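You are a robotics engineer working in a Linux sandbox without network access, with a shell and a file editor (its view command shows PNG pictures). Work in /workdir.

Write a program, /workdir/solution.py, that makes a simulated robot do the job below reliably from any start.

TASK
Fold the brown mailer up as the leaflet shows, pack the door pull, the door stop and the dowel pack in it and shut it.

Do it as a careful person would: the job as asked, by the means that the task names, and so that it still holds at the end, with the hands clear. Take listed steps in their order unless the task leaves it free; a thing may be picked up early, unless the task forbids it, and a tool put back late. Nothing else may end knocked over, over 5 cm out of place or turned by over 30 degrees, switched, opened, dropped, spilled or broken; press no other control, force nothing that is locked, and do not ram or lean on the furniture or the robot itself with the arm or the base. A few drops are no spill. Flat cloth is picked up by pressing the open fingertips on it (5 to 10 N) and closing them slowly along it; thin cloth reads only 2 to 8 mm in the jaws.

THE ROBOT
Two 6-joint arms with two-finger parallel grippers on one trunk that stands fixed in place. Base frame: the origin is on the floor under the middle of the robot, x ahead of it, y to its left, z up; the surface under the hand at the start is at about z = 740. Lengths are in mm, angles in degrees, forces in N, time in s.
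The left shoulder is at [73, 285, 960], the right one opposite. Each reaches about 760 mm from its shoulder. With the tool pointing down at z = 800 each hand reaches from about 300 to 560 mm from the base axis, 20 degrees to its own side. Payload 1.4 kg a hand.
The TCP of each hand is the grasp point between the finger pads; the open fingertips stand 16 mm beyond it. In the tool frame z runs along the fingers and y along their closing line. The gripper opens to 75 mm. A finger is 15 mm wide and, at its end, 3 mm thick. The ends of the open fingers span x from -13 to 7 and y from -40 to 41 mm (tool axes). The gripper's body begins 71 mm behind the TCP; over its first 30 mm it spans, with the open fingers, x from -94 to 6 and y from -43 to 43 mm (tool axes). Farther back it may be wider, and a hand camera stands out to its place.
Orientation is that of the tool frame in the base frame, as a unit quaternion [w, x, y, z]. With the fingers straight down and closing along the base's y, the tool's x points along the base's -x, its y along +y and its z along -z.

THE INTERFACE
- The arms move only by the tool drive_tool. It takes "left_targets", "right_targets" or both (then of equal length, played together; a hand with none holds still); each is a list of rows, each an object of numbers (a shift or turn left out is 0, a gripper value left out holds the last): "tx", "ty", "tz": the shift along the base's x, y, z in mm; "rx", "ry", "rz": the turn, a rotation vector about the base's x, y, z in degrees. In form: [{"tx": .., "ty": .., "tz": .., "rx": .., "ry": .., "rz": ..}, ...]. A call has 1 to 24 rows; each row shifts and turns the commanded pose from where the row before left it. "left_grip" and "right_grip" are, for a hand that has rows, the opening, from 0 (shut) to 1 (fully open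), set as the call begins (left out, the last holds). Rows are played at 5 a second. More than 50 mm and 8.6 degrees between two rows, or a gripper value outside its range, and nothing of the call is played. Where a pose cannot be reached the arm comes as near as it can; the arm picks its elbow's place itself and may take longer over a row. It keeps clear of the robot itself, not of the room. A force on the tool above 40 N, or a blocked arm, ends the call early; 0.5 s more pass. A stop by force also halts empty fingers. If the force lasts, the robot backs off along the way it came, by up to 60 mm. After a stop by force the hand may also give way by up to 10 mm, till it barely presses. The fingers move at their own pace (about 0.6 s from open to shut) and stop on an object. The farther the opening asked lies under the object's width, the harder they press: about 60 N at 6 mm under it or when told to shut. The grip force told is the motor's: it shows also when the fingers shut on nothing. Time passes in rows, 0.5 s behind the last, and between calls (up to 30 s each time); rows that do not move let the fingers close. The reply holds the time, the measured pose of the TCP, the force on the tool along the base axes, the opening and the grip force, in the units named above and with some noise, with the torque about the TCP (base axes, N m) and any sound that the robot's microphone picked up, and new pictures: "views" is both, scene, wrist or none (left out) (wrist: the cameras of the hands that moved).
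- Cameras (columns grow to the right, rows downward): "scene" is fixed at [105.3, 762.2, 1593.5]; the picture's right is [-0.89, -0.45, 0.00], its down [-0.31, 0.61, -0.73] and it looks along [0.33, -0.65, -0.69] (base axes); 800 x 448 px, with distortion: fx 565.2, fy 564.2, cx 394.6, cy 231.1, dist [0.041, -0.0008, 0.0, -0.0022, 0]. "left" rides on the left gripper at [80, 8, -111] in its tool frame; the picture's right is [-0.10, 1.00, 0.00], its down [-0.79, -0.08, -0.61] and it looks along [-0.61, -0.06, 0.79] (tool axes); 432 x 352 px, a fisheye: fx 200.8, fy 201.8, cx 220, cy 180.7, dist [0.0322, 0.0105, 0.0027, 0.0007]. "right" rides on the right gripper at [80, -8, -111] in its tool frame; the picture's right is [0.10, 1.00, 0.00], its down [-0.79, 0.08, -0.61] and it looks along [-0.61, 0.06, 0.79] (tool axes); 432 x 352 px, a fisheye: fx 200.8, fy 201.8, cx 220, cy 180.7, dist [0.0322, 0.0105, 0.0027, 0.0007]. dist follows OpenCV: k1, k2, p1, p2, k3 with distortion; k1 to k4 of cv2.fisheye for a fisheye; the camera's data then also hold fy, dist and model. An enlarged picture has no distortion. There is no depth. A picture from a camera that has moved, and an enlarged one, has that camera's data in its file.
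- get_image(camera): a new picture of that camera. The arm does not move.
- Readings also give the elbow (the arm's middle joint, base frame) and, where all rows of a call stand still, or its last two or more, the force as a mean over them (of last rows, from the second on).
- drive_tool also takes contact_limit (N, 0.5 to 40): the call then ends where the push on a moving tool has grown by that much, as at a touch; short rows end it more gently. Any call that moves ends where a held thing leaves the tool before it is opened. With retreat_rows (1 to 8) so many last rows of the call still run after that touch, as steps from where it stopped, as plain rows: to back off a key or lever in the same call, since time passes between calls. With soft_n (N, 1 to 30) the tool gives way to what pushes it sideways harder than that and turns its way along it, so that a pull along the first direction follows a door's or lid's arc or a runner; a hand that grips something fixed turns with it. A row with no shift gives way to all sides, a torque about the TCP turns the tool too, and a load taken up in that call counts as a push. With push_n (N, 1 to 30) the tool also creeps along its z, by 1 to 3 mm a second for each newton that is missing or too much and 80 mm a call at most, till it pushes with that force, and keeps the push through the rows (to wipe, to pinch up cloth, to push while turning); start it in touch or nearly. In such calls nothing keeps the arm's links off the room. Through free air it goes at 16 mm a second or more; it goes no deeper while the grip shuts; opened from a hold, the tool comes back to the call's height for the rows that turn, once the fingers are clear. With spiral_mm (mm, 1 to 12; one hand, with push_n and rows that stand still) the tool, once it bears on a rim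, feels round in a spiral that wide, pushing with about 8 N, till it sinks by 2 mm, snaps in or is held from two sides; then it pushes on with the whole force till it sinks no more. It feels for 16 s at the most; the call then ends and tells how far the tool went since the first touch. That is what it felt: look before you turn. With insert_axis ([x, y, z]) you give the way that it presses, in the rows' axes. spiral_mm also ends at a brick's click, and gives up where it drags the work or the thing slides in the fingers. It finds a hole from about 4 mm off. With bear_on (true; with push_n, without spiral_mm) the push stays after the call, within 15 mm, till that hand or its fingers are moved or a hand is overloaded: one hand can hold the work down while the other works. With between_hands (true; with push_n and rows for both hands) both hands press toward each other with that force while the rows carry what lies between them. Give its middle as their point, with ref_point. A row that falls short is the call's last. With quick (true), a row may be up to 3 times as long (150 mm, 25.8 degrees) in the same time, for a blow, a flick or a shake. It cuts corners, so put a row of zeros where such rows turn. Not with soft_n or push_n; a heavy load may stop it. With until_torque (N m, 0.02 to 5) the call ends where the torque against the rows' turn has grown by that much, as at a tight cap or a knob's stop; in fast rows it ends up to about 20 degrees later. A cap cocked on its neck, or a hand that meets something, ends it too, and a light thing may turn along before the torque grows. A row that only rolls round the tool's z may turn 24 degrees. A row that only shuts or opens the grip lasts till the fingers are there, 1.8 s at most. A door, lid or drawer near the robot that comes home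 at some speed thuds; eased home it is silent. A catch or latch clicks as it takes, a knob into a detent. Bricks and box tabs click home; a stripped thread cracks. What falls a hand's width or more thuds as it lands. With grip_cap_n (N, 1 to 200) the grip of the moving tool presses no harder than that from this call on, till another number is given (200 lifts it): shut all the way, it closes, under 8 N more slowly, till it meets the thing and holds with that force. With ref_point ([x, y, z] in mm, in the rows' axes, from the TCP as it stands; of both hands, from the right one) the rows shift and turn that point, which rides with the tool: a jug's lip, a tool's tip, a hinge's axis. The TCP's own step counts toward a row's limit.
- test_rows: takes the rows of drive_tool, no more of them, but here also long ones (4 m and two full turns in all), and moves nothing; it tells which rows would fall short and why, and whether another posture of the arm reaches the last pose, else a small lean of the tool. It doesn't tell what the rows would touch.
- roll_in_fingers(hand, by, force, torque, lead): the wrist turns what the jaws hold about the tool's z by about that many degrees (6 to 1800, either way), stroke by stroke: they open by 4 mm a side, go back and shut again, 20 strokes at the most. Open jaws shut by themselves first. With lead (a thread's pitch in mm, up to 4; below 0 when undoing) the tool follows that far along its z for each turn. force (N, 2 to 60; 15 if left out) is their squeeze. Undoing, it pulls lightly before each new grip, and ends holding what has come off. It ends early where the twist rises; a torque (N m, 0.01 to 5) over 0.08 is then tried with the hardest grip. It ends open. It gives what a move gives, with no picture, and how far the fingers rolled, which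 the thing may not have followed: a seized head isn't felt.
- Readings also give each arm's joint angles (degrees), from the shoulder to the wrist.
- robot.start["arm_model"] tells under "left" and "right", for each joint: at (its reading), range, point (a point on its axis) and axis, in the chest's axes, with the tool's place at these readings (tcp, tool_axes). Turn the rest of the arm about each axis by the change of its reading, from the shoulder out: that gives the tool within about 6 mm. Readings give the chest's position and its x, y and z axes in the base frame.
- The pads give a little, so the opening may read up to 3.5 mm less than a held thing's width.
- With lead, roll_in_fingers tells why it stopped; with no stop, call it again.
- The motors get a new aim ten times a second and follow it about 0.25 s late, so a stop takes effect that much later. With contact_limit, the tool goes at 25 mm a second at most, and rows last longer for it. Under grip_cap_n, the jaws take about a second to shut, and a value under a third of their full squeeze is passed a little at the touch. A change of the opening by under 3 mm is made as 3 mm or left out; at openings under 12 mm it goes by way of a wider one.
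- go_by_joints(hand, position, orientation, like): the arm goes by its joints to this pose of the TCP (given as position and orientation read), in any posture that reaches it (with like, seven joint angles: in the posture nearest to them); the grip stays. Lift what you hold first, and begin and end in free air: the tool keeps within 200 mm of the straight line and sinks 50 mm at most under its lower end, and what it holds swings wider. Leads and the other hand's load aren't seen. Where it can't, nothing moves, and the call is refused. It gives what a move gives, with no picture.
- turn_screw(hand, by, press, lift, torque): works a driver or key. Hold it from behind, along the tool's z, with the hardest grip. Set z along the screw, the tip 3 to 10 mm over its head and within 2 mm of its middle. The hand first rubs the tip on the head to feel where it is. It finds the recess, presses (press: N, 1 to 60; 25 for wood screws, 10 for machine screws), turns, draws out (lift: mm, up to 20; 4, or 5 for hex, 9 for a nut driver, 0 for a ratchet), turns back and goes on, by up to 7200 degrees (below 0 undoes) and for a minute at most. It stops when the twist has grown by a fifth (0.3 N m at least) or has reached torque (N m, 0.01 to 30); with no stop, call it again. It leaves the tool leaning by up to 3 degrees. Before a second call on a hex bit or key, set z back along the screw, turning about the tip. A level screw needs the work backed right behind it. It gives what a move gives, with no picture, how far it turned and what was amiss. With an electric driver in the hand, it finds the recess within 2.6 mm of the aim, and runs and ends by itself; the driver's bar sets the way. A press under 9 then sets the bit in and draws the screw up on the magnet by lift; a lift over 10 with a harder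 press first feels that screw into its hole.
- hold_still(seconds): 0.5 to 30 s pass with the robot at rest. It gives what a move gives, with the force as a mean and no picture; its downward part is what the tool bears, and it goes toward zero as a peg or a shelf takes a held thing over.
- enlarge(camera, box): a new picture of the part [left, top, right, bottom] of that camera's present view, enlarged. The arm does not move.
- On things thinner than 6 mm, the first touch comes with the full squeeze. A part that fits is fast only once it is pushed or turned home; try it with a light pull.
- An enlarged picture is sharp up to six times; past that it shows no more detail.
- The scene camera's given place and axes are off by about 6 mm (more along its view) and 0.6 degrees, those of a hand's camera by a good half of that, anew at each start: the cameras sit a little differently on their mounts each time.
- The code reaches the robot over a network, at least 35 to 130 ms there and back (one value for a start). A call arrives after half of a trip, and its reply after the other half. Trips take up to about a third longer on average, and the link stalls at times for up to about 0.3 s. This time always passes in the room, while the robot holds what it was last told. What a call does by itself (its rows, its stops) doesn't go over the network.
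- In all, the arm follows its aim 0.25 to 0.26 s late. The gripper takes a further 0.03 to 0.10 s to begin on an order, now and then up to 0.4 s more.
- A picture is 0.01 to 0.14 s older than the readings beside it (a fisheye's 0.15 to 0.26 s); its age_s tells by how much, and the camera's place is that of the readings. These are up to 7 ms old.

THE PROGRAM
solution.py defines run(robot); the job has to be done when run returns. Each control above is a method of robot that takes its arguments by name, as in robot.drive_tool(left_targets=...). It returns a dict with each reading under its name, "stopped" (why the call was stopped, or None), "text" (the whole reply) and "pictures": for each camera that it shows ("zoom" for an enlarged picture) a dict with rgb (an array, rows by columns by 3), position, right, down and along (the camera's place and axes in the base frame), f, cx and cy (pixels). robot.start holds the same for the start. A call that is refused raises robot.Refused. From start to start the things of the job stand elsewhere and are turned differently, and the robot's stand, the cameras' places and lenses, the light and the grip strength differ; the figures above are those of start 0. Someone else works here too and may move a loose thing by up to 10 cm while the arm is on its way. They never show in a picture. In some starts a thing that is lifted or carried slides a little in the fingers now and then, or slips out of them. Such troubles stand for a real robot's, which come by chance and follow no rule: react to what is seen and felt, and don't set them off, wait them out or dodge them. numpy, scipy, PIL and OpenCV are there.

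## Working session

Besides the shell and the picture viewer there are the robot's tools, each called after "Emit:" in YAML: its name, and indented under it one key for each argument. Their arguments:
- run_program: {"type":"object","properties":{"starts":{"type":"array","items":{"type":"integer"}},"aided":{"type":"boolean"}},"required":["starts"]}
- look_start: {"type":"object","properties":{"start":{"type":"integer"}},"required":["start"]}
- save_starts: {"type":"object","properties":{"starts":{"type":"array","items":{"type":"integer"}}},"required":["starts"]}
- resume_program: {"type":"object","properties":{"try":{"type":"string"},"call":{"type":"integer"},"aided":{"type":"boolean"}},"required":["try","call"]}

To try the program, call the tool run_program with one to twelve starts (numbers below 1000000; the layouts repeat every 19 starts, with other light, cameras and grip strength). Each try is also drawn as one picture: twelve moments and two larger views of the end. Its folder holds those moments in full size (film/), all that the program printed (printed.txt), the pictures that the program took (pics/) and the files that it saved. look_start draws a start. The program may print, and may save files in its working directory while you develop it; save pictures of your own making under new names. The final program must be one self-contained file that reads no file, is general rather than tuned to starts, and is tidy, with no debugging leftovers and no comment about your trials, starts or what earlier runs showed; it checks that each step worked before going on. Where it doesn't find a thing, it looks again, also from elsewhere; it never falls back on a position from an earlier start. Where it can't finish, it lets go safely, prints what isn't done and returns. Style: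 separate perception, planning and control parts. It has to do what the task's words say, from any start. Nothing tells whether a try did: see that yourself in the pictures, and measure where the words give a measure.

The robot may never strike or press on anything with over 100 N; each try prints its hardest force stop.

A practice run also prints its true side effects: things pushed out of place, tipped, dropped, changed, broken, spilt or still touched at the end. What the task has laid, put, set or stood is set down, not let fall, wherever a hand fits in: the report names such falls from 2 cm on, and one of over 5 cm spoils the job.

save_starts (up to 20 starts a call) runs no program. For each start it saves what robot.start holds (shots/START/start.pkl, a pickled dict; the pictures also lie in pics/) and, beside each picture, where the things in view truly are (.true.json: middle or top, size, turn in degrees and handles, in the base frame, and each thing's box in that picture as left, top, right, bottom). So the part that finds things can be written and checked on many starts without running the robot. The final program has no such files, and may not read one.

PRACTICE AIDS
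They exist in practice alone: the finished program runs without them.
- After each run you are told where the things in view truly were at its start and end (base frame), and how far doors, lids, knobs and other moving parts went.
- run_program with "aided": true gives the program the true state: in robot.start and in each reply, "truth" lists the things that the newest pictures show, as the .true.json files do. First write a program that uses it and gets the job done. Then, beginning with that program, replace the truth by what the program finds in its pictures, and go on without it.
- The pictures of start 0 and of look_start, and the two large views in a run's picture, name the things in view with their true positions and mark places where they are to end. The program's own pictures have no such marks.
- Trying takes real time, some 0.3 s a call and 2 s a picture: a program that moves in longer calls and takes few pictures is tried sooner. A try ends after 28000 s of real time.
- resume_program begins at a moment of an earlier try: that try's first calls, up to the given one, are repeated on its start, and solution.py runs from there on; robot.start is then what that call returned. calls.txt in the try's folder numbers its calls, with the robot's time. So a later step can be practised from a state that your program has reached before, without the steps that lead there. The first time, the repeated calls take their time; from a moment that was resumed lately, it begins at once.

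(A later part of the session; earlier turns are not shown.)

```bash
            for before, after in zip(path, path[1:]):
                for arm, handle in zip(self.arms, handles):
                    place = after.point(handle)
                    arm.row(place, pressing(arm, place), 5 * unit(place - before.point(handle)) - 9 * UP)
            self.go(still=2)
            self.box = path[-1]
            self.expect(shift=30)
            for arm in self.arms:
                arm.relax()
                arm.shift(90 * UP)
            self.go()
        raise Setback('the mailer does not follow the fingers')

    def lift_wall(self, wall):
        """Crease a flat wall so that it stands a little open, and a finger gets under it."""
        arm, least = self.right, {'front': 17, 'back': 11}[wall]
        self.rest(self.left)
        box = self.inspect(arm)
        if box.folds[wall] >= least:
            return
        pinch = wall_pinch(box, wall, self.table)
        arm.use()
        arm.open(JAW)
        self.travel(arm, pinch.pose(box, -9)[0] + 70 * UP, pinch.tool(box, -9))
        box = self.glance(arm)
        edge, out = box.point((*pinch.edge, 0)), box.rot @ pinch.outward
        arm.use(out, JAW)
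        arm.line(edge + pinch.slack * out + 10 * UP, pinch.tool(box, -9), speed=70)
        self.settle(arm)
        arm.line(edge + pinch.slack * out - UP, speed=20)
        arm.line(force=-3 * UP, rows=2)
        self.go(still=1)
        arm.line(edge - 3 * out - UP, force=-3 * UP - 3 * out, speed=15)
        self.go(still=1)
        crease = edge + out * ((arm.pose()[0] - edge) @ out - JAW) + UP
        arm.use(-out, JAW)
        arm.line(crease, pinch.tool(box, -5), NO_FORCE, rows=3)
        arm.line(force=-19 * UP, rows=4)
        self.go(still=1)
        arm.open(pinch.shut)
        self.go(still=5, grip_cap_n=14)
        arm.use(-out)
        arm.line(crease, pinch.tool(box, Pinch.TILT), spin=20)
        self.go(still=15)
        arm.open(JAW)
        self.go(still=2)
        arm.relax()
        arm.line(crease + 30 * UP)
        arm.line(crease + 110 * UP, pinch.tool(box, 10), spin=45)
        self.go()
        if wall == 'front':
            self.expect({'front': 25}, 27, 25)
        else:
            self.expect({'base': 14, 'back': 15}, 5, 25)
            self.doubts.update({'base+back': 17, 'right back ear': 15})
        require(self.inspect(arm).folds[wall] >= least, f'the {wall} wall did not stay lifted')

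    def sweep(self, arm, push, box, start, end, like=None):
        """Queue a push that turns a panel, or the way back from it; a hand that holds the front wall answers it."""
        for angle in np.linspace(start, end, 1 + int(abs(end - start) / (5 if end > start else 8)))[1:]:
            place, rot, force = push.at(box, angle, like and max(like, angle))
            arm.line(place, rot, force * (1 if end > start else 0.3))
            while self.holder and len(self.holder.queue) < len(arm.queue):
                self.holder.brace(-arm.force, place)

    def fold_back_wall(self):
        left, right = self.arms
        box = self.inspect(right)
        if box.folds['back'] >= 76:
            return
        start = box.folds['back']
        place, rot, _ = BACK_PUSH.at(box.folded({'base': 0}), start)
        right.use()
        right.open(0)
        self.travel(right, place + 120 * UP + 70 * box.rot @ U, rot)
        self.go(grip_cap_n=FIRM)
        left.open(0)
        self.travel(left, base_hold(box, 'back')[0] + 130 * UP, base_hold(box, 'back')[1])
        self.press_on(left, base_hold(self.glance(left), 'back')[0], 14)
        self.go()
        self.box = self.box.folded({'base': 0})
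        self.expect({'back': start}, 10)
        self.doubts.pop('base+back', None)
        box = self.glance(right)
        start = box.folds['back']
        place, rot, _ = BACK_PUSH.at(box, start)
        right.line(place + 70 * box.rot @ U, rot)
        right.line(place, speed=60)
        self.sweep(right, BACK_PUSH, box, start, 127)
        self.go(still=1)
        left.relax()
        left.shift(box.rot @ (10, -45, 55), speed=80)
        self.go()
        self.box = box.folded({'back': 128})
        place, rot, _ = FRONT_PUSH.at(box, 22)
        self.travel(left, place + box.rot @ (-40, -110, 50), rot)
        self.go()
        for angle, force in ((135, 3), (143, 7), (150, 14), (158, 22)):
            place, rot, into = BACK_PUSH.at(box, angle)
            right.line(place, rot, force * unit(unit(into) - 2 * UP), rows=3)
        self.go(still=1)
        self.wait(7)
        right.line(*BACK_PUSH.at(box, 140), rows=4)
        self.sweep(right, BACK_PUSH, box, 140, 70, like=110)
        right.shift(box.rot @ (120, 40, 60), force=NO_FORCE)
        self.go()
        self.expect({'back': 86}, 25, 20)
        self.doubts.update({'left back ear': 30, 'right back ear': 30})
        require(self.inspect(right).folds['back'] >= 76, 'the back wall did not stay up')

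    def fold_front_wall(self):
        left, right = self.arms
        box = self.inspect(right)
        if box.folds['front'] >= 70:
            return
        start = box.folds['front'] - 6
        place, rot, _ = FRONT_PUSH.at(box, start)
        place[2] = max(place[2], TABLE + 5)
        left.use()
        left.open(0)
        self.travel(left, place + box.rot @ (-15, -35, 0), rot)
        self.go(grip_cap_n=FIRM)
        right.use()
        right.open(0)
        self.travel(right, box.point((55, -5, 70)), base_hold(box, 'front')[1])
        box = self.glance(right)
        self.press_on(right, base_hold(box, 'front')[0], 15)
        self.go()
        left.line(place, speed=50)
        self.sweep(left, FRONT_PUSH, box, max(start, 17), 149)
        self.go(still=1)
        self.wait(7)
        self.sweep(left, FRONT_PUSH, box, 149, 70)
        left.shift(box.rot @ (-20, -30, 70), force=NO_FORCE)
        self.go()
        right.relax()
        right.line(box.point((45, 10, 40)))
        right.line(box.point((70, -25, 105)))
        self.go()
        self.expect({'front': 82}, 25)
        self.rest(right)
        require(self.inspect(left).folds['front'] >= 70, 'the front wall did not stay up')

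    def hold_wall(self, arm, spot):
        """Have an arm grip the front wall, take the mailer to a spot by it and hold it down there."""
        if self.holder is not arm:
            self.let_go_of_wall()
            self.rest(self.other(arm))
            self.approach(arm, *wall_grip(self.inspect(arm), arm), 40)
            arm.line(*wall_grip(self.glance(arm), arm), speed=60)
            self.go(still=1)
            self.holder = arm
            self.nip([arm], FIRM)
        goal = self.layout.spots[spot].folded({**self.box.folds, 'front': 90 if self.locked else 86})
        arm.relax(2)
        self.lead({arm: 'front'}, goal, 4 + int(self.box.apart(goal) / 8))
        self.settle(arm)
        arm.line(force=-9 * UP, rows=3)
        arm.brace()
        self.go()

    def let_go_of_wall(self):
        if self.holder:
            arm, self.holder = self.holder, None
            self.release(arm, 40, 60)
            self.go()
            self.expect()

    def fold_ear(self, arm, wall):
        push = ear_push(arm, wall)
        self.hold_wall(self.other(arm), f'{arm.name} back ear' if wall == 'back' else f'{arm.name} side')
        box = self.inspect(arm, (-60 * arm.side, 0, 30))
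        if box.folds[push.panel] >= 68:
            return
        start = box.folds[push.panel] - 14
        self.approach(arm, *push.at(box, start)[:2], 0, 35)
        self.go(grip_cap_n=FIRM)
        arm.line(*push.at(box, start)[:2], speed=60)
        self.go()
        self.sweep(arm, push, box, start, 142)
        self.go(still=1)
        self.wait(6)
        self.sweep(arm, push, box, 142, 70, like=90)
        arm.shift(Half(box, arm.side).way(50, 0, 60), force=NO_FORCE)
        self.holder.brace()
        self.go()
        self.expect({push.panel: 84}, 25)
        if not self.locked:
            self.doubts['back'] = 20
        require(self.inspect(arm, (-60 * arm.side, 0, 30)).folds[push.panel] >= 68, 'the ear did not stay in')

    def right_back_wall(self, arm):
        """Set the back wall upright by pressing its ear down, or the side wall would jam on that ear."""
        box, ear = self.box, f'{arm.name} back ear'
        self.approach(arm, *back_ear_grip(box, arm), 28, 50)
        arm.line(*back_ear_grip(box, arm), speed=60)
        self.go(still=1)
        self.nip([arm], 10)
        for part in np.linspace(0, 1, 8)[1:]:
            state = box.toward(box.folded({'back': 88}), part).toward(box.folded({ear: 88}), 0)
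            state = state.folded({ear: np.interp(part, [0, 0.5], [box.folds[ear], 88])})
            arm.line(*back_ear_grip(state, arm), min(1, 2 * part) * (box.rot @ -V - 5 * UP))
        self.go(still=2)
        self.release(arm, 28, 60)
        self.go()
        self.expect({'back': 87, ear: 87}, 12)

    def rolled(self, arm):
        return self.box.folds[f'{arm.name} outer'] > 70 and self.box.folds[f'{arm.name} inner'] > 60

    def roll_side(self, arm):
        """Lift the side flap with a fingertip, roll it over the ears and squeeze the double wall."""
        holder = self.other(arm)
        self.hold_wall(holder, f'{arm.name} side')
        box = self.inspect(arm, (-80 * arm.side, 0, 30))
        if self.rolled(arm):
            return
        if not self.locked:
            self.right_back_wall(arm)
        half, level = Half(box, arm.side), holder.planned()
        arm.use()
        arm.open(0)
        self.travel(arm, half.at(290, ROLL_V, 25), roll_tool(half, 30))
        self.go(grip_cap_n=FIRM)
        tip, edge = turn(box.rot @ V, 5 * arm.side), half.at(-108, 0, 0)
        holder.line(edge + tip @ (level[0] - edge), tip @ level[1], 2 * UP, rows=5)
        arm.line(half.at(280, ROLL_V, 8), speed=40)
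        self.go(still=2)
        arm.line(half.at(238, ROLL_V, 7), speed=50)
        self.go()
        holder.line(*level, NO_FORCE, rows=5)
        holder.line(force=-9 * UP, rows=2)
        holder.brace()
        opened = 0
        for u, z, dip, gap, outward, upward in ROLL_PATH:
            if gap != opened:
                self.go()
                arm.open(gap)
                self.go(still=3)
                arm.use(half.way(-1, 0, 1), gap)
                opened = gap
            arm.line(half.at(u, ROLL_V, z), roll_tool(half, dip), half.way(outward, 0, upward), speed=50, spin=25)
        self.go(still=2)
        arm.use(half.way(-1, 0, 0), 24)
        arm.open(0)
        arm.line(half.at(100, ROLL_V, 17), force=-2 * UP, rows=4)
        self.go(still=7, grip_cap_n=20)
        arm.line(force=-10 * UP, rows=3)
        self.go(still=3)
        arm.open(0)
        self.go(still=5, grip_cap_n=4)
        arm.relax()
        arm.open(44)
        self.go(still=3)
        arm.use()
        arm.line(half.at(105, ROLL_V - 15, 105), roll_tool(half, 85), speed=80)
        self.go()
        self.expect({f'{arm.name} {panel}': angle for panel, angle in
                     (('outer', 90), ('top', 78), ('inner', 100), ('front ear', 90), ('back ear', 90))}, 8)
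        self.expect({'front': 89, 'back': 89}, 5)
        self.let_go_of_wall()
        self.rest(holder)
        self.inspect(arm, (-60 * arm.side, 0, 30))
        require(self.rolled(arm), 'the side wall did not stay over')

    def click_side(self, arm):
        """Press on the top of the double wall till its two tabs have clicked into their slots."""
        self.clicks = 0
        for v in (-5, -35, 25):
            half = Half(self.inspect(arm, (-60 * arm.side, 0, 30)), arm.side)
            arm.use()
            arm.open(0)
            self.travel(arm, *top_press(half, v, 95))
            self.settle(arm)
            arm.line(top_press(half, v, 76)[0], speed=20)
            arm.line(force=-17 * UP, rows=5)
            self.go(still=3)
            arm.relax()
            arm.line(top_press(half, v - 10, 130)[0])
            self.go()
            if self.clicks >= 2:
                break
        folds = {name: angle for name, angle in OPEN_BOX.items() if name.startswith((arm.name, 'front', 'back'))}
        self.expect(folds, 0 if self.clicks else 12)
        self.locked |= folds.keys()
        for name in folds:
            self.doubts.pop(name)

    def close_box(self):
        self.fold_wings()
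        self.fold_tuck()
        self.press_lid()

    def leave_wing(self, arm):
        self.release(arm, 22, 0)
        arm.shift(5 * UP, 27, speed=80)
        arm.shift(Half(self.box, arm.side).way(70, 0, 30), 30,
                  rot=turn(self.box.rot @ U, -12) @ arm.planned()[1], speed=80)
        self.go()

    def fold_wings(self):
        """Fold both wings, lower the lid till they are inside, and take the lid over by its tuck."""
        left, right = self.arms
        wings = {arm: f'{arm.name} wing' for arm in self.arms}
        self.rest(left)
        self.expect()
        self.doubts.update({'lid': 15, 'left wing': 25, 'right wing': 25})
        box = self.inspect(right, (0, 30, 90))
        for arm in (right, left):
            self.approach(arm, *wing_grip(box, arm), 32)
            self.go()
        box = self.glance(left)
        for arm in self.arms:
            arm.line(*wing_grip(box, arm), speed=60)
        self.go(still=1)
        self.nip(self.arms, 20)
        self.lead(wings, box.folded(wings_at(96, box.folds['lid'])), 16, ease=False)
        self.go(still=2)
        self.lead(wings, box.folded(wings_at(96, 39)), 10, ease=False)
        self.go(still=2)
        self.lead(wings, self.layout.spots['handover'].folded({**box.folds, **wings_at(90, 40)}), 12)
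        self.go(still=3)
        left.brace()
        self.go()
        self.leave_wing(right)
        self.doubts.update({'lid': 10, 'tuck': 20})
        self.approach(right, *tuck_end_grip(self.box), 34, 45)
        box = self.glance(right)
        right.line(*tuck_end_grip(box), speed=60)
        self.go(still=1)
        self.nip([right], 20)
        self.leave_wing(left)
        self.lead({right: 'tuck'}, box.folded({'lid': 62, 'tuck': 0}), 8)
        self.go(still=3)
        self.lead({right: 'tuck'}, self.layout.spots['tuck'].folded({**box.folds, 'lid': 79, 'tuck': 0}), 20)
        self.go(still=3)

    def fold_tuck(self):
        """Fold the tuck by its side against a fingertip on the lid, and bring it in behind the front wall."""
        left, right = self.arms
        box = self.box
        place, rot = tuck_side_grip(box)
        place = riding((place, rot), right.planned()[::-1], right.pose()[::-1])[0]
        self.approach(left, place, rot, 30, 45)
        self.settle(left)
        left.line(place, speed=50)
        self.go(still=2)
        self.nip([left], FIRM)
        self.release(right, 22, 36)
        self.go()
        left.line(*tuck_side_grip(box), rows=2)
        place, rot, into = lid_touch(box, -15, 36, 2)
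        self.approach(right, place, rot, 0, 40)
        right.line(place + 8 * UP, speed=60)
        right.line(place, speed=20)
        right.line(force=3 * into, rows=3)
        self.go(still=1)
        for first, last in zip(np.array(TUCK_PATH), np.array(TUCK_PATH[1:])):
            rows = 9 if np.abs(last - first).max() > 12 else 6
            for i in range(1, rows + 1):
                lid, tuck, pull, hold = first + i / rows * (last - first)
                state = box.folded({'lid': lid, 'tuck': tuck})
                place, rot, into = lid_touch(state, -15, 36, 2)
                right.line(place, rot, hold * into)
                left.line(*tuck_side_grip(state), -pull * into, spin=60)
                if i % 3 == 0:
                    self.go(still=1)
                    left.stiffen()
        left.line(*tuck_side_grip(box.folded({'lid': 65, 'tuck': 101})), rows=3)
        left.relax()
        right.line(force=2 * into, rows=5)
        self.go(still=2)
        left.open(12)
        self.go(still=3)
        left.shift(back=40, speed=60)
        self.go(still=2)
        right.relax(2)
        right.shift(back=60)
        self.go()
        self.expect({'lid': 66, 'tuck': 102}, 15, 20)

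    def press_lid(self):
        left, right = self.arms
        self.rest(left)
        box = self.inspect(right, (0, 0, 70))
        start = box.folds['lid']
        self.travel(right, *lid_touch(box, 0, 100, 30)[:2])
        right.line(lid_touch(box, 0, 100, 3)[0], speed=60)
        for lid in np.linspace(start, 91, 6)[1:]:
            right.line(lid_touch(box.folded({'lid': lid}), 0, 100, 1.5)[0], force=-3 * UP, speed=40)
        right.line(force=-9 * UP, rows=3)
        self.go(still=3)
        right.relax()
        right.shift(70 * UP, speed=60)
        self.go()
        self.expect({'lid': 90, 'tuck': 90}, 30)
        require(self.inspect(right, (0, 0, 70)).folds['lid'] > 84, 'the lid did not stay shut')


def run(robot):
    job = Job(robot)
    steps = job.steps()
    for i, (what, step, panels) in enumerate(steps):
        trouble = job.attempt(step, panels)
        if trouble:
            print(f'Stopped, because {trouble}. Not done: ' + '; '.join(what for what, _, _ in steps[i:]) + '.')
            return
    job.recover([])
    print('The mailer is folded, packed and shut.')
EOF
```

```text
(no output)
```

```bash
cd /workdir; ls; wc -l f/*.py
```

```text
a1.py
a2.py
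a3.py
a4.py
a5.py
a6.py
b.sh
base.py
blk.py
build.py
check.py
core.py
ctl.py
d.sh
d2.sh
dev.py
devx.py
dry.py
e1.py
e10.py
e11.py
e2.py
e3.py
e4.py
e5.py
e6.py
e7.py
e8.py
e9.py
f
g1.py
g10.py
g11.py
g12.py
g13.py
g14.py
g15.py
g16.py
g17.py
g18.py
g19.py
g2.py
g20.py
g21.py
g22.py
g23.py
g24.py
g25.py
g26.py
g27.py
g28.py
g29.py
g3.py
g30.py
g31.py
g32.py
g33.py
g34.py
g35.py
g36.py
g37.py
g38.py
g4.py
g40.py
g41.py
g42.py
g5.py
g6.py
g7.py
g8.py
g9.py
geo.py
kin.py
lag.py
mkset.py
model.py
mont.py
motion.py
motion_new.py
opt.py
opt2.py
pics
pv.py
runs
s17.py
shots
sight.py
solution.py
start0
steps.py
sv.py
t1.py
t2.py
tape.py
tfit.py
tmap.py
tmp
tp.py
tplan.py
tplan2.py
tv.py
tv2.py
v.sh
v1.py
vis.py
x1.py
x10.py
x11.py
x12.py
x2.py
x3.py
x4.py
x5.py
x6.py
x7.py
x8.py
x9.py
y1.py
y2.py
y3.py
y4.py
y5.py
y6.py
y7.py
y8.py
y9.py
z1.py
z2.py
   205 f/bench.py
   331 f/control.py
   134 f/geometry.py
   608 f/job.py
   202 f/models.py
   495 f/perception.py
   487 f/planning.py
  2462 total
```

```bash
cd /workdir; cat f/geometry.py f/models.py
```

```text
import copy
import heapq
from functools import cached_property, lru_cache, partial
from itertools import islice, product

import cv2
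import numpy as np
from scipy.ndimage import binary_fill_holes, distance_transform_edt, gaussian_filter, label, map_coordinates
from scipy.optimize import least_squares
from scipy.spatial import cKDTree
from scipy.spatial.transform import Rotation, Slerp

TABLE = 740.0
FINGERTIP = 16.0
JAW = 75.0
U, V, UP = np.eye(3)


def unit(v):
    v = np.asarray(v, float)
    return v / np.linalg.norm(v)


def cos(a):
    return np.cos(np.radians(a))


def sin(a):
    return np.sin(np.radians(a))


def heading(v):
    return np.degrees(np.arctan2(v[1], v[0]))


def wrap(a, period=360):
    return (a + period / 2) % period - period / 2


def turn(axis, angle):
    """Rotation matrix for an angle about a unit axis."""
    x, y, z = axis
    c, s = cos(angle), sin(angle)
    k = 1 - c
    return np.array([[c + x * x * k, x * y * k - z * s, x * z * k + y * s],
                     [y * x * k + z * s, c + y * y * k, y * z * k - x * s],
                     [z * x * k - y * s, z * y * k + x * s, c + z * z * k]])


def from_rotvec(v):
    return Rotation.from_rotvec(np.radians(v)).as_matrix()


def to_rotvec(rot):
    return np.degrees(Rotation.from_matrix(rot).as_rotvec())


def from_quat(q):
    return Rotation.from_quat([q[1], q[2], q[3], q[0]]).as_matrix()


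def axes(fingers, camera):
    """Tool orientation from the way the fingers point and the side on which the camera sits."""
    z = unit(fingers)
    x = unit(np.asarray(camera, float) - z * (np.asarray(camera, float) @ z))
    return np.column_stack([x, np.cross(z, x), z])


def slope(azimuth, dip):
    """Direction toward an azimuth and down by an angle."""
    return np.array([cos(azimuth) * cos(dip), sin(azimuth) * cos(dip), -sin(dip)])


def leaning(azimuth, tilt=0, roll=0):
    """Tool orientation with the fingers tilted from straight down toward an azimuth."""
    return turn(UP, azimuth) @ turn((0, 1, 0), -tilt) @ np.diag([-1.0, 1, -1]) @ turn(UP, roll)


class Chain:
    """Kinematics of one arm."""
    JOINTS = [0, 1, 3, 4, 5, 6]
    STRETCHED = np.array([[180], [180], [158], [180], [180], [180]])

    def __init__(self, model, chest=(0, 0, 960.0)):
        self.at = np.array(model['at'])[self.JOINTS]
        self.range = np.minimum(np.array(model['range'])[self.JOINTS], self.STRETCHED)
        self.points = np.array(model['point'])[self.JOINTS] + chest
        self.axes = np.array([unit(model['axis'][j]) for j in self.JOINTS])
        self.tcp = np.array(model['tcp']) + chest
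        self.rot = Rotation.from_matrix(np.array(model['tool_axes']).T).as_matrix()

    def corrected(self, errors):
        """This chain with offsets in its six joints and a tilt of its mount."""
        chain, tilt, foot = copy.copy(self), from_rotvec(errors[6:9]), self.points[0]
        chain.at = self.at - errors[:6]
        chain.points, chain.tcp = foot + (self.points - foot) @ tilt.T, foot + tilt @ (self.tcp - foot)
        chain.axes, chain.rot = self.axes @ tilt.T, tilt @ self.rot
        return chain

    def links(self, q):
        """TCP, tool axes, and a point and the direction of each joint axis."""
        rot, shift, points, directions = np.eye(3), np.zeros(3), [], []
        for point, axis, angle in zip(self.points, self.axes, q - self.at):
            points.append(rot @ point + shift)
            directions.append(rot @ axis)
            step = turn(axis, angle)
            shift = shift + rot @ (point - step @ point)
            rot = rot @ step
        return rot @ self.tcp + shift, rot @ self.rot, np.array(points), np.array(directions)

    def pose(self, q):
        return self.links(q)[:2]

    def solve(self, tcp, rot, q, steps=60):
        """Joint angles for a pose, sought from q, and by how much they miss it."""
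        low, high = self.range.T
        best, damping = None, 100.0
        for _ in range(steps):
            p, r, points, directions = self.links(q)
            error = np.r_[tcp - p, 200 * np.radians(to_rotvec(rot @ r.T))]
            miss = np.linalg.norm(error)
            if best is None or miss < best[1]:
                best = q, miss, error, np.c_[np.cross(directions, p - points), 200 * directions].T
                damping = max(100.0, damping / 3)
            else:
                damping *= 6
            q, miss, error, jac = best
            if miss < 0.05 or damping > 1e7:
                break
            push = jac.T @ error
            jac = jac * ~(((q <= low) & (push < 0)) | ((q >= high) & (push > 0)))
            step = np.degrees(jac.T @ np.linalg.solve(jac @ jac.T + damping * np.eye(6), error))
            q = np.clip(q + step * 25 / max(25, np.abs(step).max()), low, high)
        return best[:2]
from geometry import *


def mailer_panels():
    """Outline, hinge and parent of each panel, in the plane of the flat blank: u across, v toward the lid."""
    panels = {}

    def add(name, parent, pivot, axis, outline):
        panels[name] = dict(parent=parent, pivot=np.array([*pivot, 0.0]), axis=np.array([*axis, 0.0]),
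                            outline=np.array(outline, float))

    def both(half):
        return half + [(-u, v) for u, v in half[::-1]]

    add('base', None, (0, 64), (-1, 0), both([(108.3, -64), (108.3, 64)]))
    add('front', 'base', (0, -64), (-1, 0),
        both([(0.1, -126), (6, -127.5), (10, -132), (11, -136.5), (105.3, -136.5), (105.3, -64)]))
    add('back', 'base', (0, 64), (1, 0), both([(105.3, 64), (105.3, 137)]))
    add('lid', 'back', (0, 137), (1, 0), both([(97.3, 137), (97.3, 261.4)]))
    add('tuck', 'lid', (0, 261.4), (1, 0),
        both([(93, 261.4), (93, 306), (91.3, 314.4), (86.6, 321.6), (79.4, 326.3), (71, 328)]))
    flaps = [
        ('front ear', 'front', 105,
         [(105, -135), (140, -132.5), (165, -119.3), (165, -71), (161, -67.3), (105, -67.3)]),
        ('back ear', 'back', 105, [(105, 67.3), (161, 67.3), (165, 71), (165, 119.3), (140, 132.5), (105, 135)]),
        ('outer', 'base', 108.3, [(108.3, -65.2), (181.3, -65.2), (181.3, 65.2), (108.3, 65.2)]),
        ('top', 'outer', 181.3, [(181.3, -61.3), (188.1, -61.2), (188.1, 61.2), (181.3, 61.3)]),
        ('inner', 'top', 188.1, [(188.1, -61.2), (259.7, -58.2), (259.7, 58.2), (188.1, 61.2)]),
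        ('wing', 'lid', 97.1, [(97.1, 139), (107, 140), (118, 144), (129, 151), (141, 162), (152, 175.5),
                               (162, 191), (162, 231), (97.1, 254)])]
    for side, s in (('right', 1), ('left', -1)):
        for name, parent, u, outline in flaps:
            parent = parent if parent in panels else f'{side} {parent}'
            add(f'{side} {name}', parent, (s * u, 0), (0, -s), [(s * a, b) for a, b in outline][::s])
    return panels


def inside(outline, points):
    """Which points lie in a polygon."""
    x, y = points[..., 0, None], points[..., 1, None]
    a, b = outline, np.roll(outline, -1, 0)
    lean = (b[:, 0] - a[:, 0]) / (b[:, 1] - a[:, 1] + 1e-12)
    return (((a[:, 1] > y) != (b[:, 1] > y)) & (x < a[:, 0] + lean * (y - a[:, 1]))).sum(-1) % 2 == 1


def fill(outline, step):
    """Points that cover a polygon and its rim."""
    low, high = outline.min(0), outline.max(0)
    grid = np.stack(np.meshgrid(*[np.arange(a + step / 2, b, step) for a, b in zip(low, high)]), -1).reshape(-1, 2)
    rim = [np.linspace(a, b, 1 + int(np.linalg.norm(b - a) / step), endpoint=False)
           for a, b in zip(outline, np.roll(outline, -1, 0))]
    points = np.vstack([grid[inside(outline, grid)], *rim])
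    return np.c_[points, np.zeros(len(points))]


def rim_samples():
    """Points along the rim of every panel: the panel's number, the point and the way out of the panel."""
    samples = []
    for number, panel in enumerate(PANELS.values()):
        for a, b in zip(panel['outline'], np.roll(panel['outline'], -1, 0)):
            count = round(np.linalg.norm(b - a) / 6.5)
            samples += [(number, [*(a + (i + 0.5) / count * (b - a)), 0], unit([b[1] - a[1], a[0] - b[0], 0]))
                        for i in range(count)]
    return [np.array(column) for column in zip(*samples)]


def panel_raster():
    """The number of the panel at each square millimetre of the blank, or -1."""
    raster = np.full((2 * RASTER, 2 * RASTER), -1, np.int8)
    for number, panel in enumerate(PANELS.values()):
        cv2.fillPoly(raster, [np.round(panel['outline'][:, ::-1] + RASTER).astype(np.int32)], number)
    return raster


def panel_at(points):
    i, j = np.moveaxis(np.clip(np.round(points[..., :2]) + RASTER, 0, 2 * RASTER - 1).astype(int), -1, 0)
    return PANEL_RASTER[i, j]


CARD = 3.0
RASTER = 340
PANELS = mailer_panels()
PANEL_RASTER = panel_raster()
SURFACES = [fill(panel['outline'], 9) for panel in PANELS.values()]
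RIM_PANEL, RIM_POINT, RIM_OUT = rim_samples()
BLANK_RIM = (panel_at(RIM_POINT + 2 * RIM_OUT) < 0) & (panel_at(RIM_POINT + 5 * RIM_OUT) < 0)


class Placed:
    """Something that lies level, at a place and a yaw."""

    def __init__(self, x, y, yaw, floor=TABLE):
        self.x, self.y, self.yaw = x, y, yaw
        self.rot = turn(UP, yaw)
        self.origin = np.array([x, y, floor])

    def point(self, local):
        return self.origin + np.asarray(local, float) @ self.rot.T

    def local(self, point):
        return (np.asarray(point, float) - self.origin) @ self.rot


class Mailer(Placed):
    """Where the mailer lies and how far each crease is folded; the base's own angle tips it up at the front."""

    def __init__(self, x, y, yaw, folds=None):
        super().__init__(x, y, yaw)
        self.folds = {**dict.fromkeys(PANELS, 0.0), **(folds or {})}

    def folded(self, folds):
        return Mailer(self.x, self.y, self.yaw, {**self.folds, **folds})

    def at(self, x, y, yaw):
        return Mailer(x, y, yaw, self.folds)

    def toward(self, goal, part):
        """The state that lies part of the way from this one to another."""
        folds = {name: angle + part * (goal.folds[name] - angle) for name, angle in self.folds.items()}
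        x, y, _ = self.origin + part * (goal.origin - self.origin)
        return Mailer(x, y, self.yaw + part * wrap(goal.yaw - self.yaw), folds)

    def apart(self, other):
        """How far the rim of the base lies from that of another."""
        return np.linalg.norm(self.origin - other.origin) + 2 * abs(wrap(self.yaw - other.yaw))

    @cached_property
    def frames(self):
        """Rotation and shift that take each panel's mid-plane from the flat blank into the room."""
        frames = {}
        for name, panel in PANELS.items():
            rot, shift = frames.get(panel['parent'], (self.rot, self.origin + UP * CARD / 2))
            fold = turn(panel['axis'], self.folds[name])
            frames[name] = rot @ fold, shift + rot @ (panel['pivot'] - fold @ panel['pivot'])
        return frames

    @cached_property
    def stacked(self):
        return [np.array(column) for column in zip(*self.frames.values())]

    def on(self, name, u, v, off=0.0):
        """Place of a point of the flat blank that rides with a panel, off its outer face, and the panel's axes."""
        rot, shift = self.frames[name]
        return rot @ [u, v, -off] + shift, rot

    def carried(self, numbers, points):
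        """Places of points of the flat blank that ride with the panels of these numbers."""
        rots, shifts = self.stacked
        return np.einsum('nij,nj->ni', rots[numbers], points) + shifts[numbers]

    def faces(self):
        return [panel['outline'] @ rot.T[:2] + shift
                for panel, (rot, shift) in zip(PANELS.values(), self.frames.values())]

    def cloud(self):
        return np.vstack([surface @ rot.T + shift for surface, (rot, shift) in zip(SURFACES, self.frames.values())])

    def cast(self, eye, points):
        """Distance from an eye to the first panel on its way to each point, or infinity, and that panel's number."""
        rots, shifts = self.stacked
        rays = (points - eye) / np.linalg.norm(points - eye, axis=1)[:, None]
        start, ways = np.einsum('pi,pij->pj', eye - shifts, rots)[:, None], rays @ rots
        distance = -start[..., 2] / (ways[..., 2] + 1e-9)
        hit = (panel_at(start + distance[..., None] * ways) == np.arange(len(rots))[:, None]) & (distance > 0)
        distance = np.where(hit, distance, np.inf)
        return distance.min(0), distance.argmin(0)


WARES = {
    'door pull': dict(profile=[(-65, 17), (-65, -17), (-45, -17), (-39, 4), (39, 4), (45, -17), (65, -17), (65, 17)],
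                      thickness=16, grip=(0, 10.5), width=13, twist=0, squeeze=35, lies=(0, 1, 3)),
    'door stop': dict(profile=[(-55, 15), (-55, -15), (55, -15), (55, -12)],
                      thickness=17, grip=(-16, -4.8), width=21, twist=-7, squeeze=25, lies=(0, 1, 2)),
    'dowel pack': dict(profile=[(-40, 22.5), (-40, -22.5), (40, -22.5), (40, 22.5)],
                       thickness=16, grip=(0, 0), width=45, twist=0, squeeze=7, lies=(0, 1))}


class Ware(Placed):
    """A thing to be packed: a prism, rolled about its length by so many quarter turns."""

    def __init__(self, name, x, y, yaw, lie=0, floor=TABLE):
        super().__init__(x, y, yaw, floor)
        kind, roll = WARES[name], turn(U, 90 * lie)
        self.name, self.lie, self.squeeze = name, lie, kind['squeeze']
        ends = np.array([[(u, v, s * kind['thickness'] / 2) for u, v in kind['profile']] for s in (-1, 1)]) @ roll.T
        self.corners = ends - UP * ends[..., 2].min()
        self.height = self.corners[..., 2].max()
        self.grip = roll @ [*kind['grip'], 0] * [1, 1, 0]
        self.width = kind['thickness'] if lie % 2 else kind['width']
        self.twist = kind['twist'] * cos(90 * lie)

    def at(self, x, y, yaw, floor=TABLE):
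        return Ware(self.name, x, y, yaw, self.lie, floor)

    def faces(self):
        near, far = self.point(self.corners)
        return [near, far, *np.stack([near, np.roll(near, -1, 0), np.roll(far, -1, 0), far], 1)]

    def cloud(self):
        low, high = self.corners.min((0, 1)), self.corners.max((0, 1))
        footprint = np.array([low[:2], (high[0], low[1]), high[:2], (low[0], high[1])])
        return self.point(fill(footprint, 10) + UP * self.height)
```

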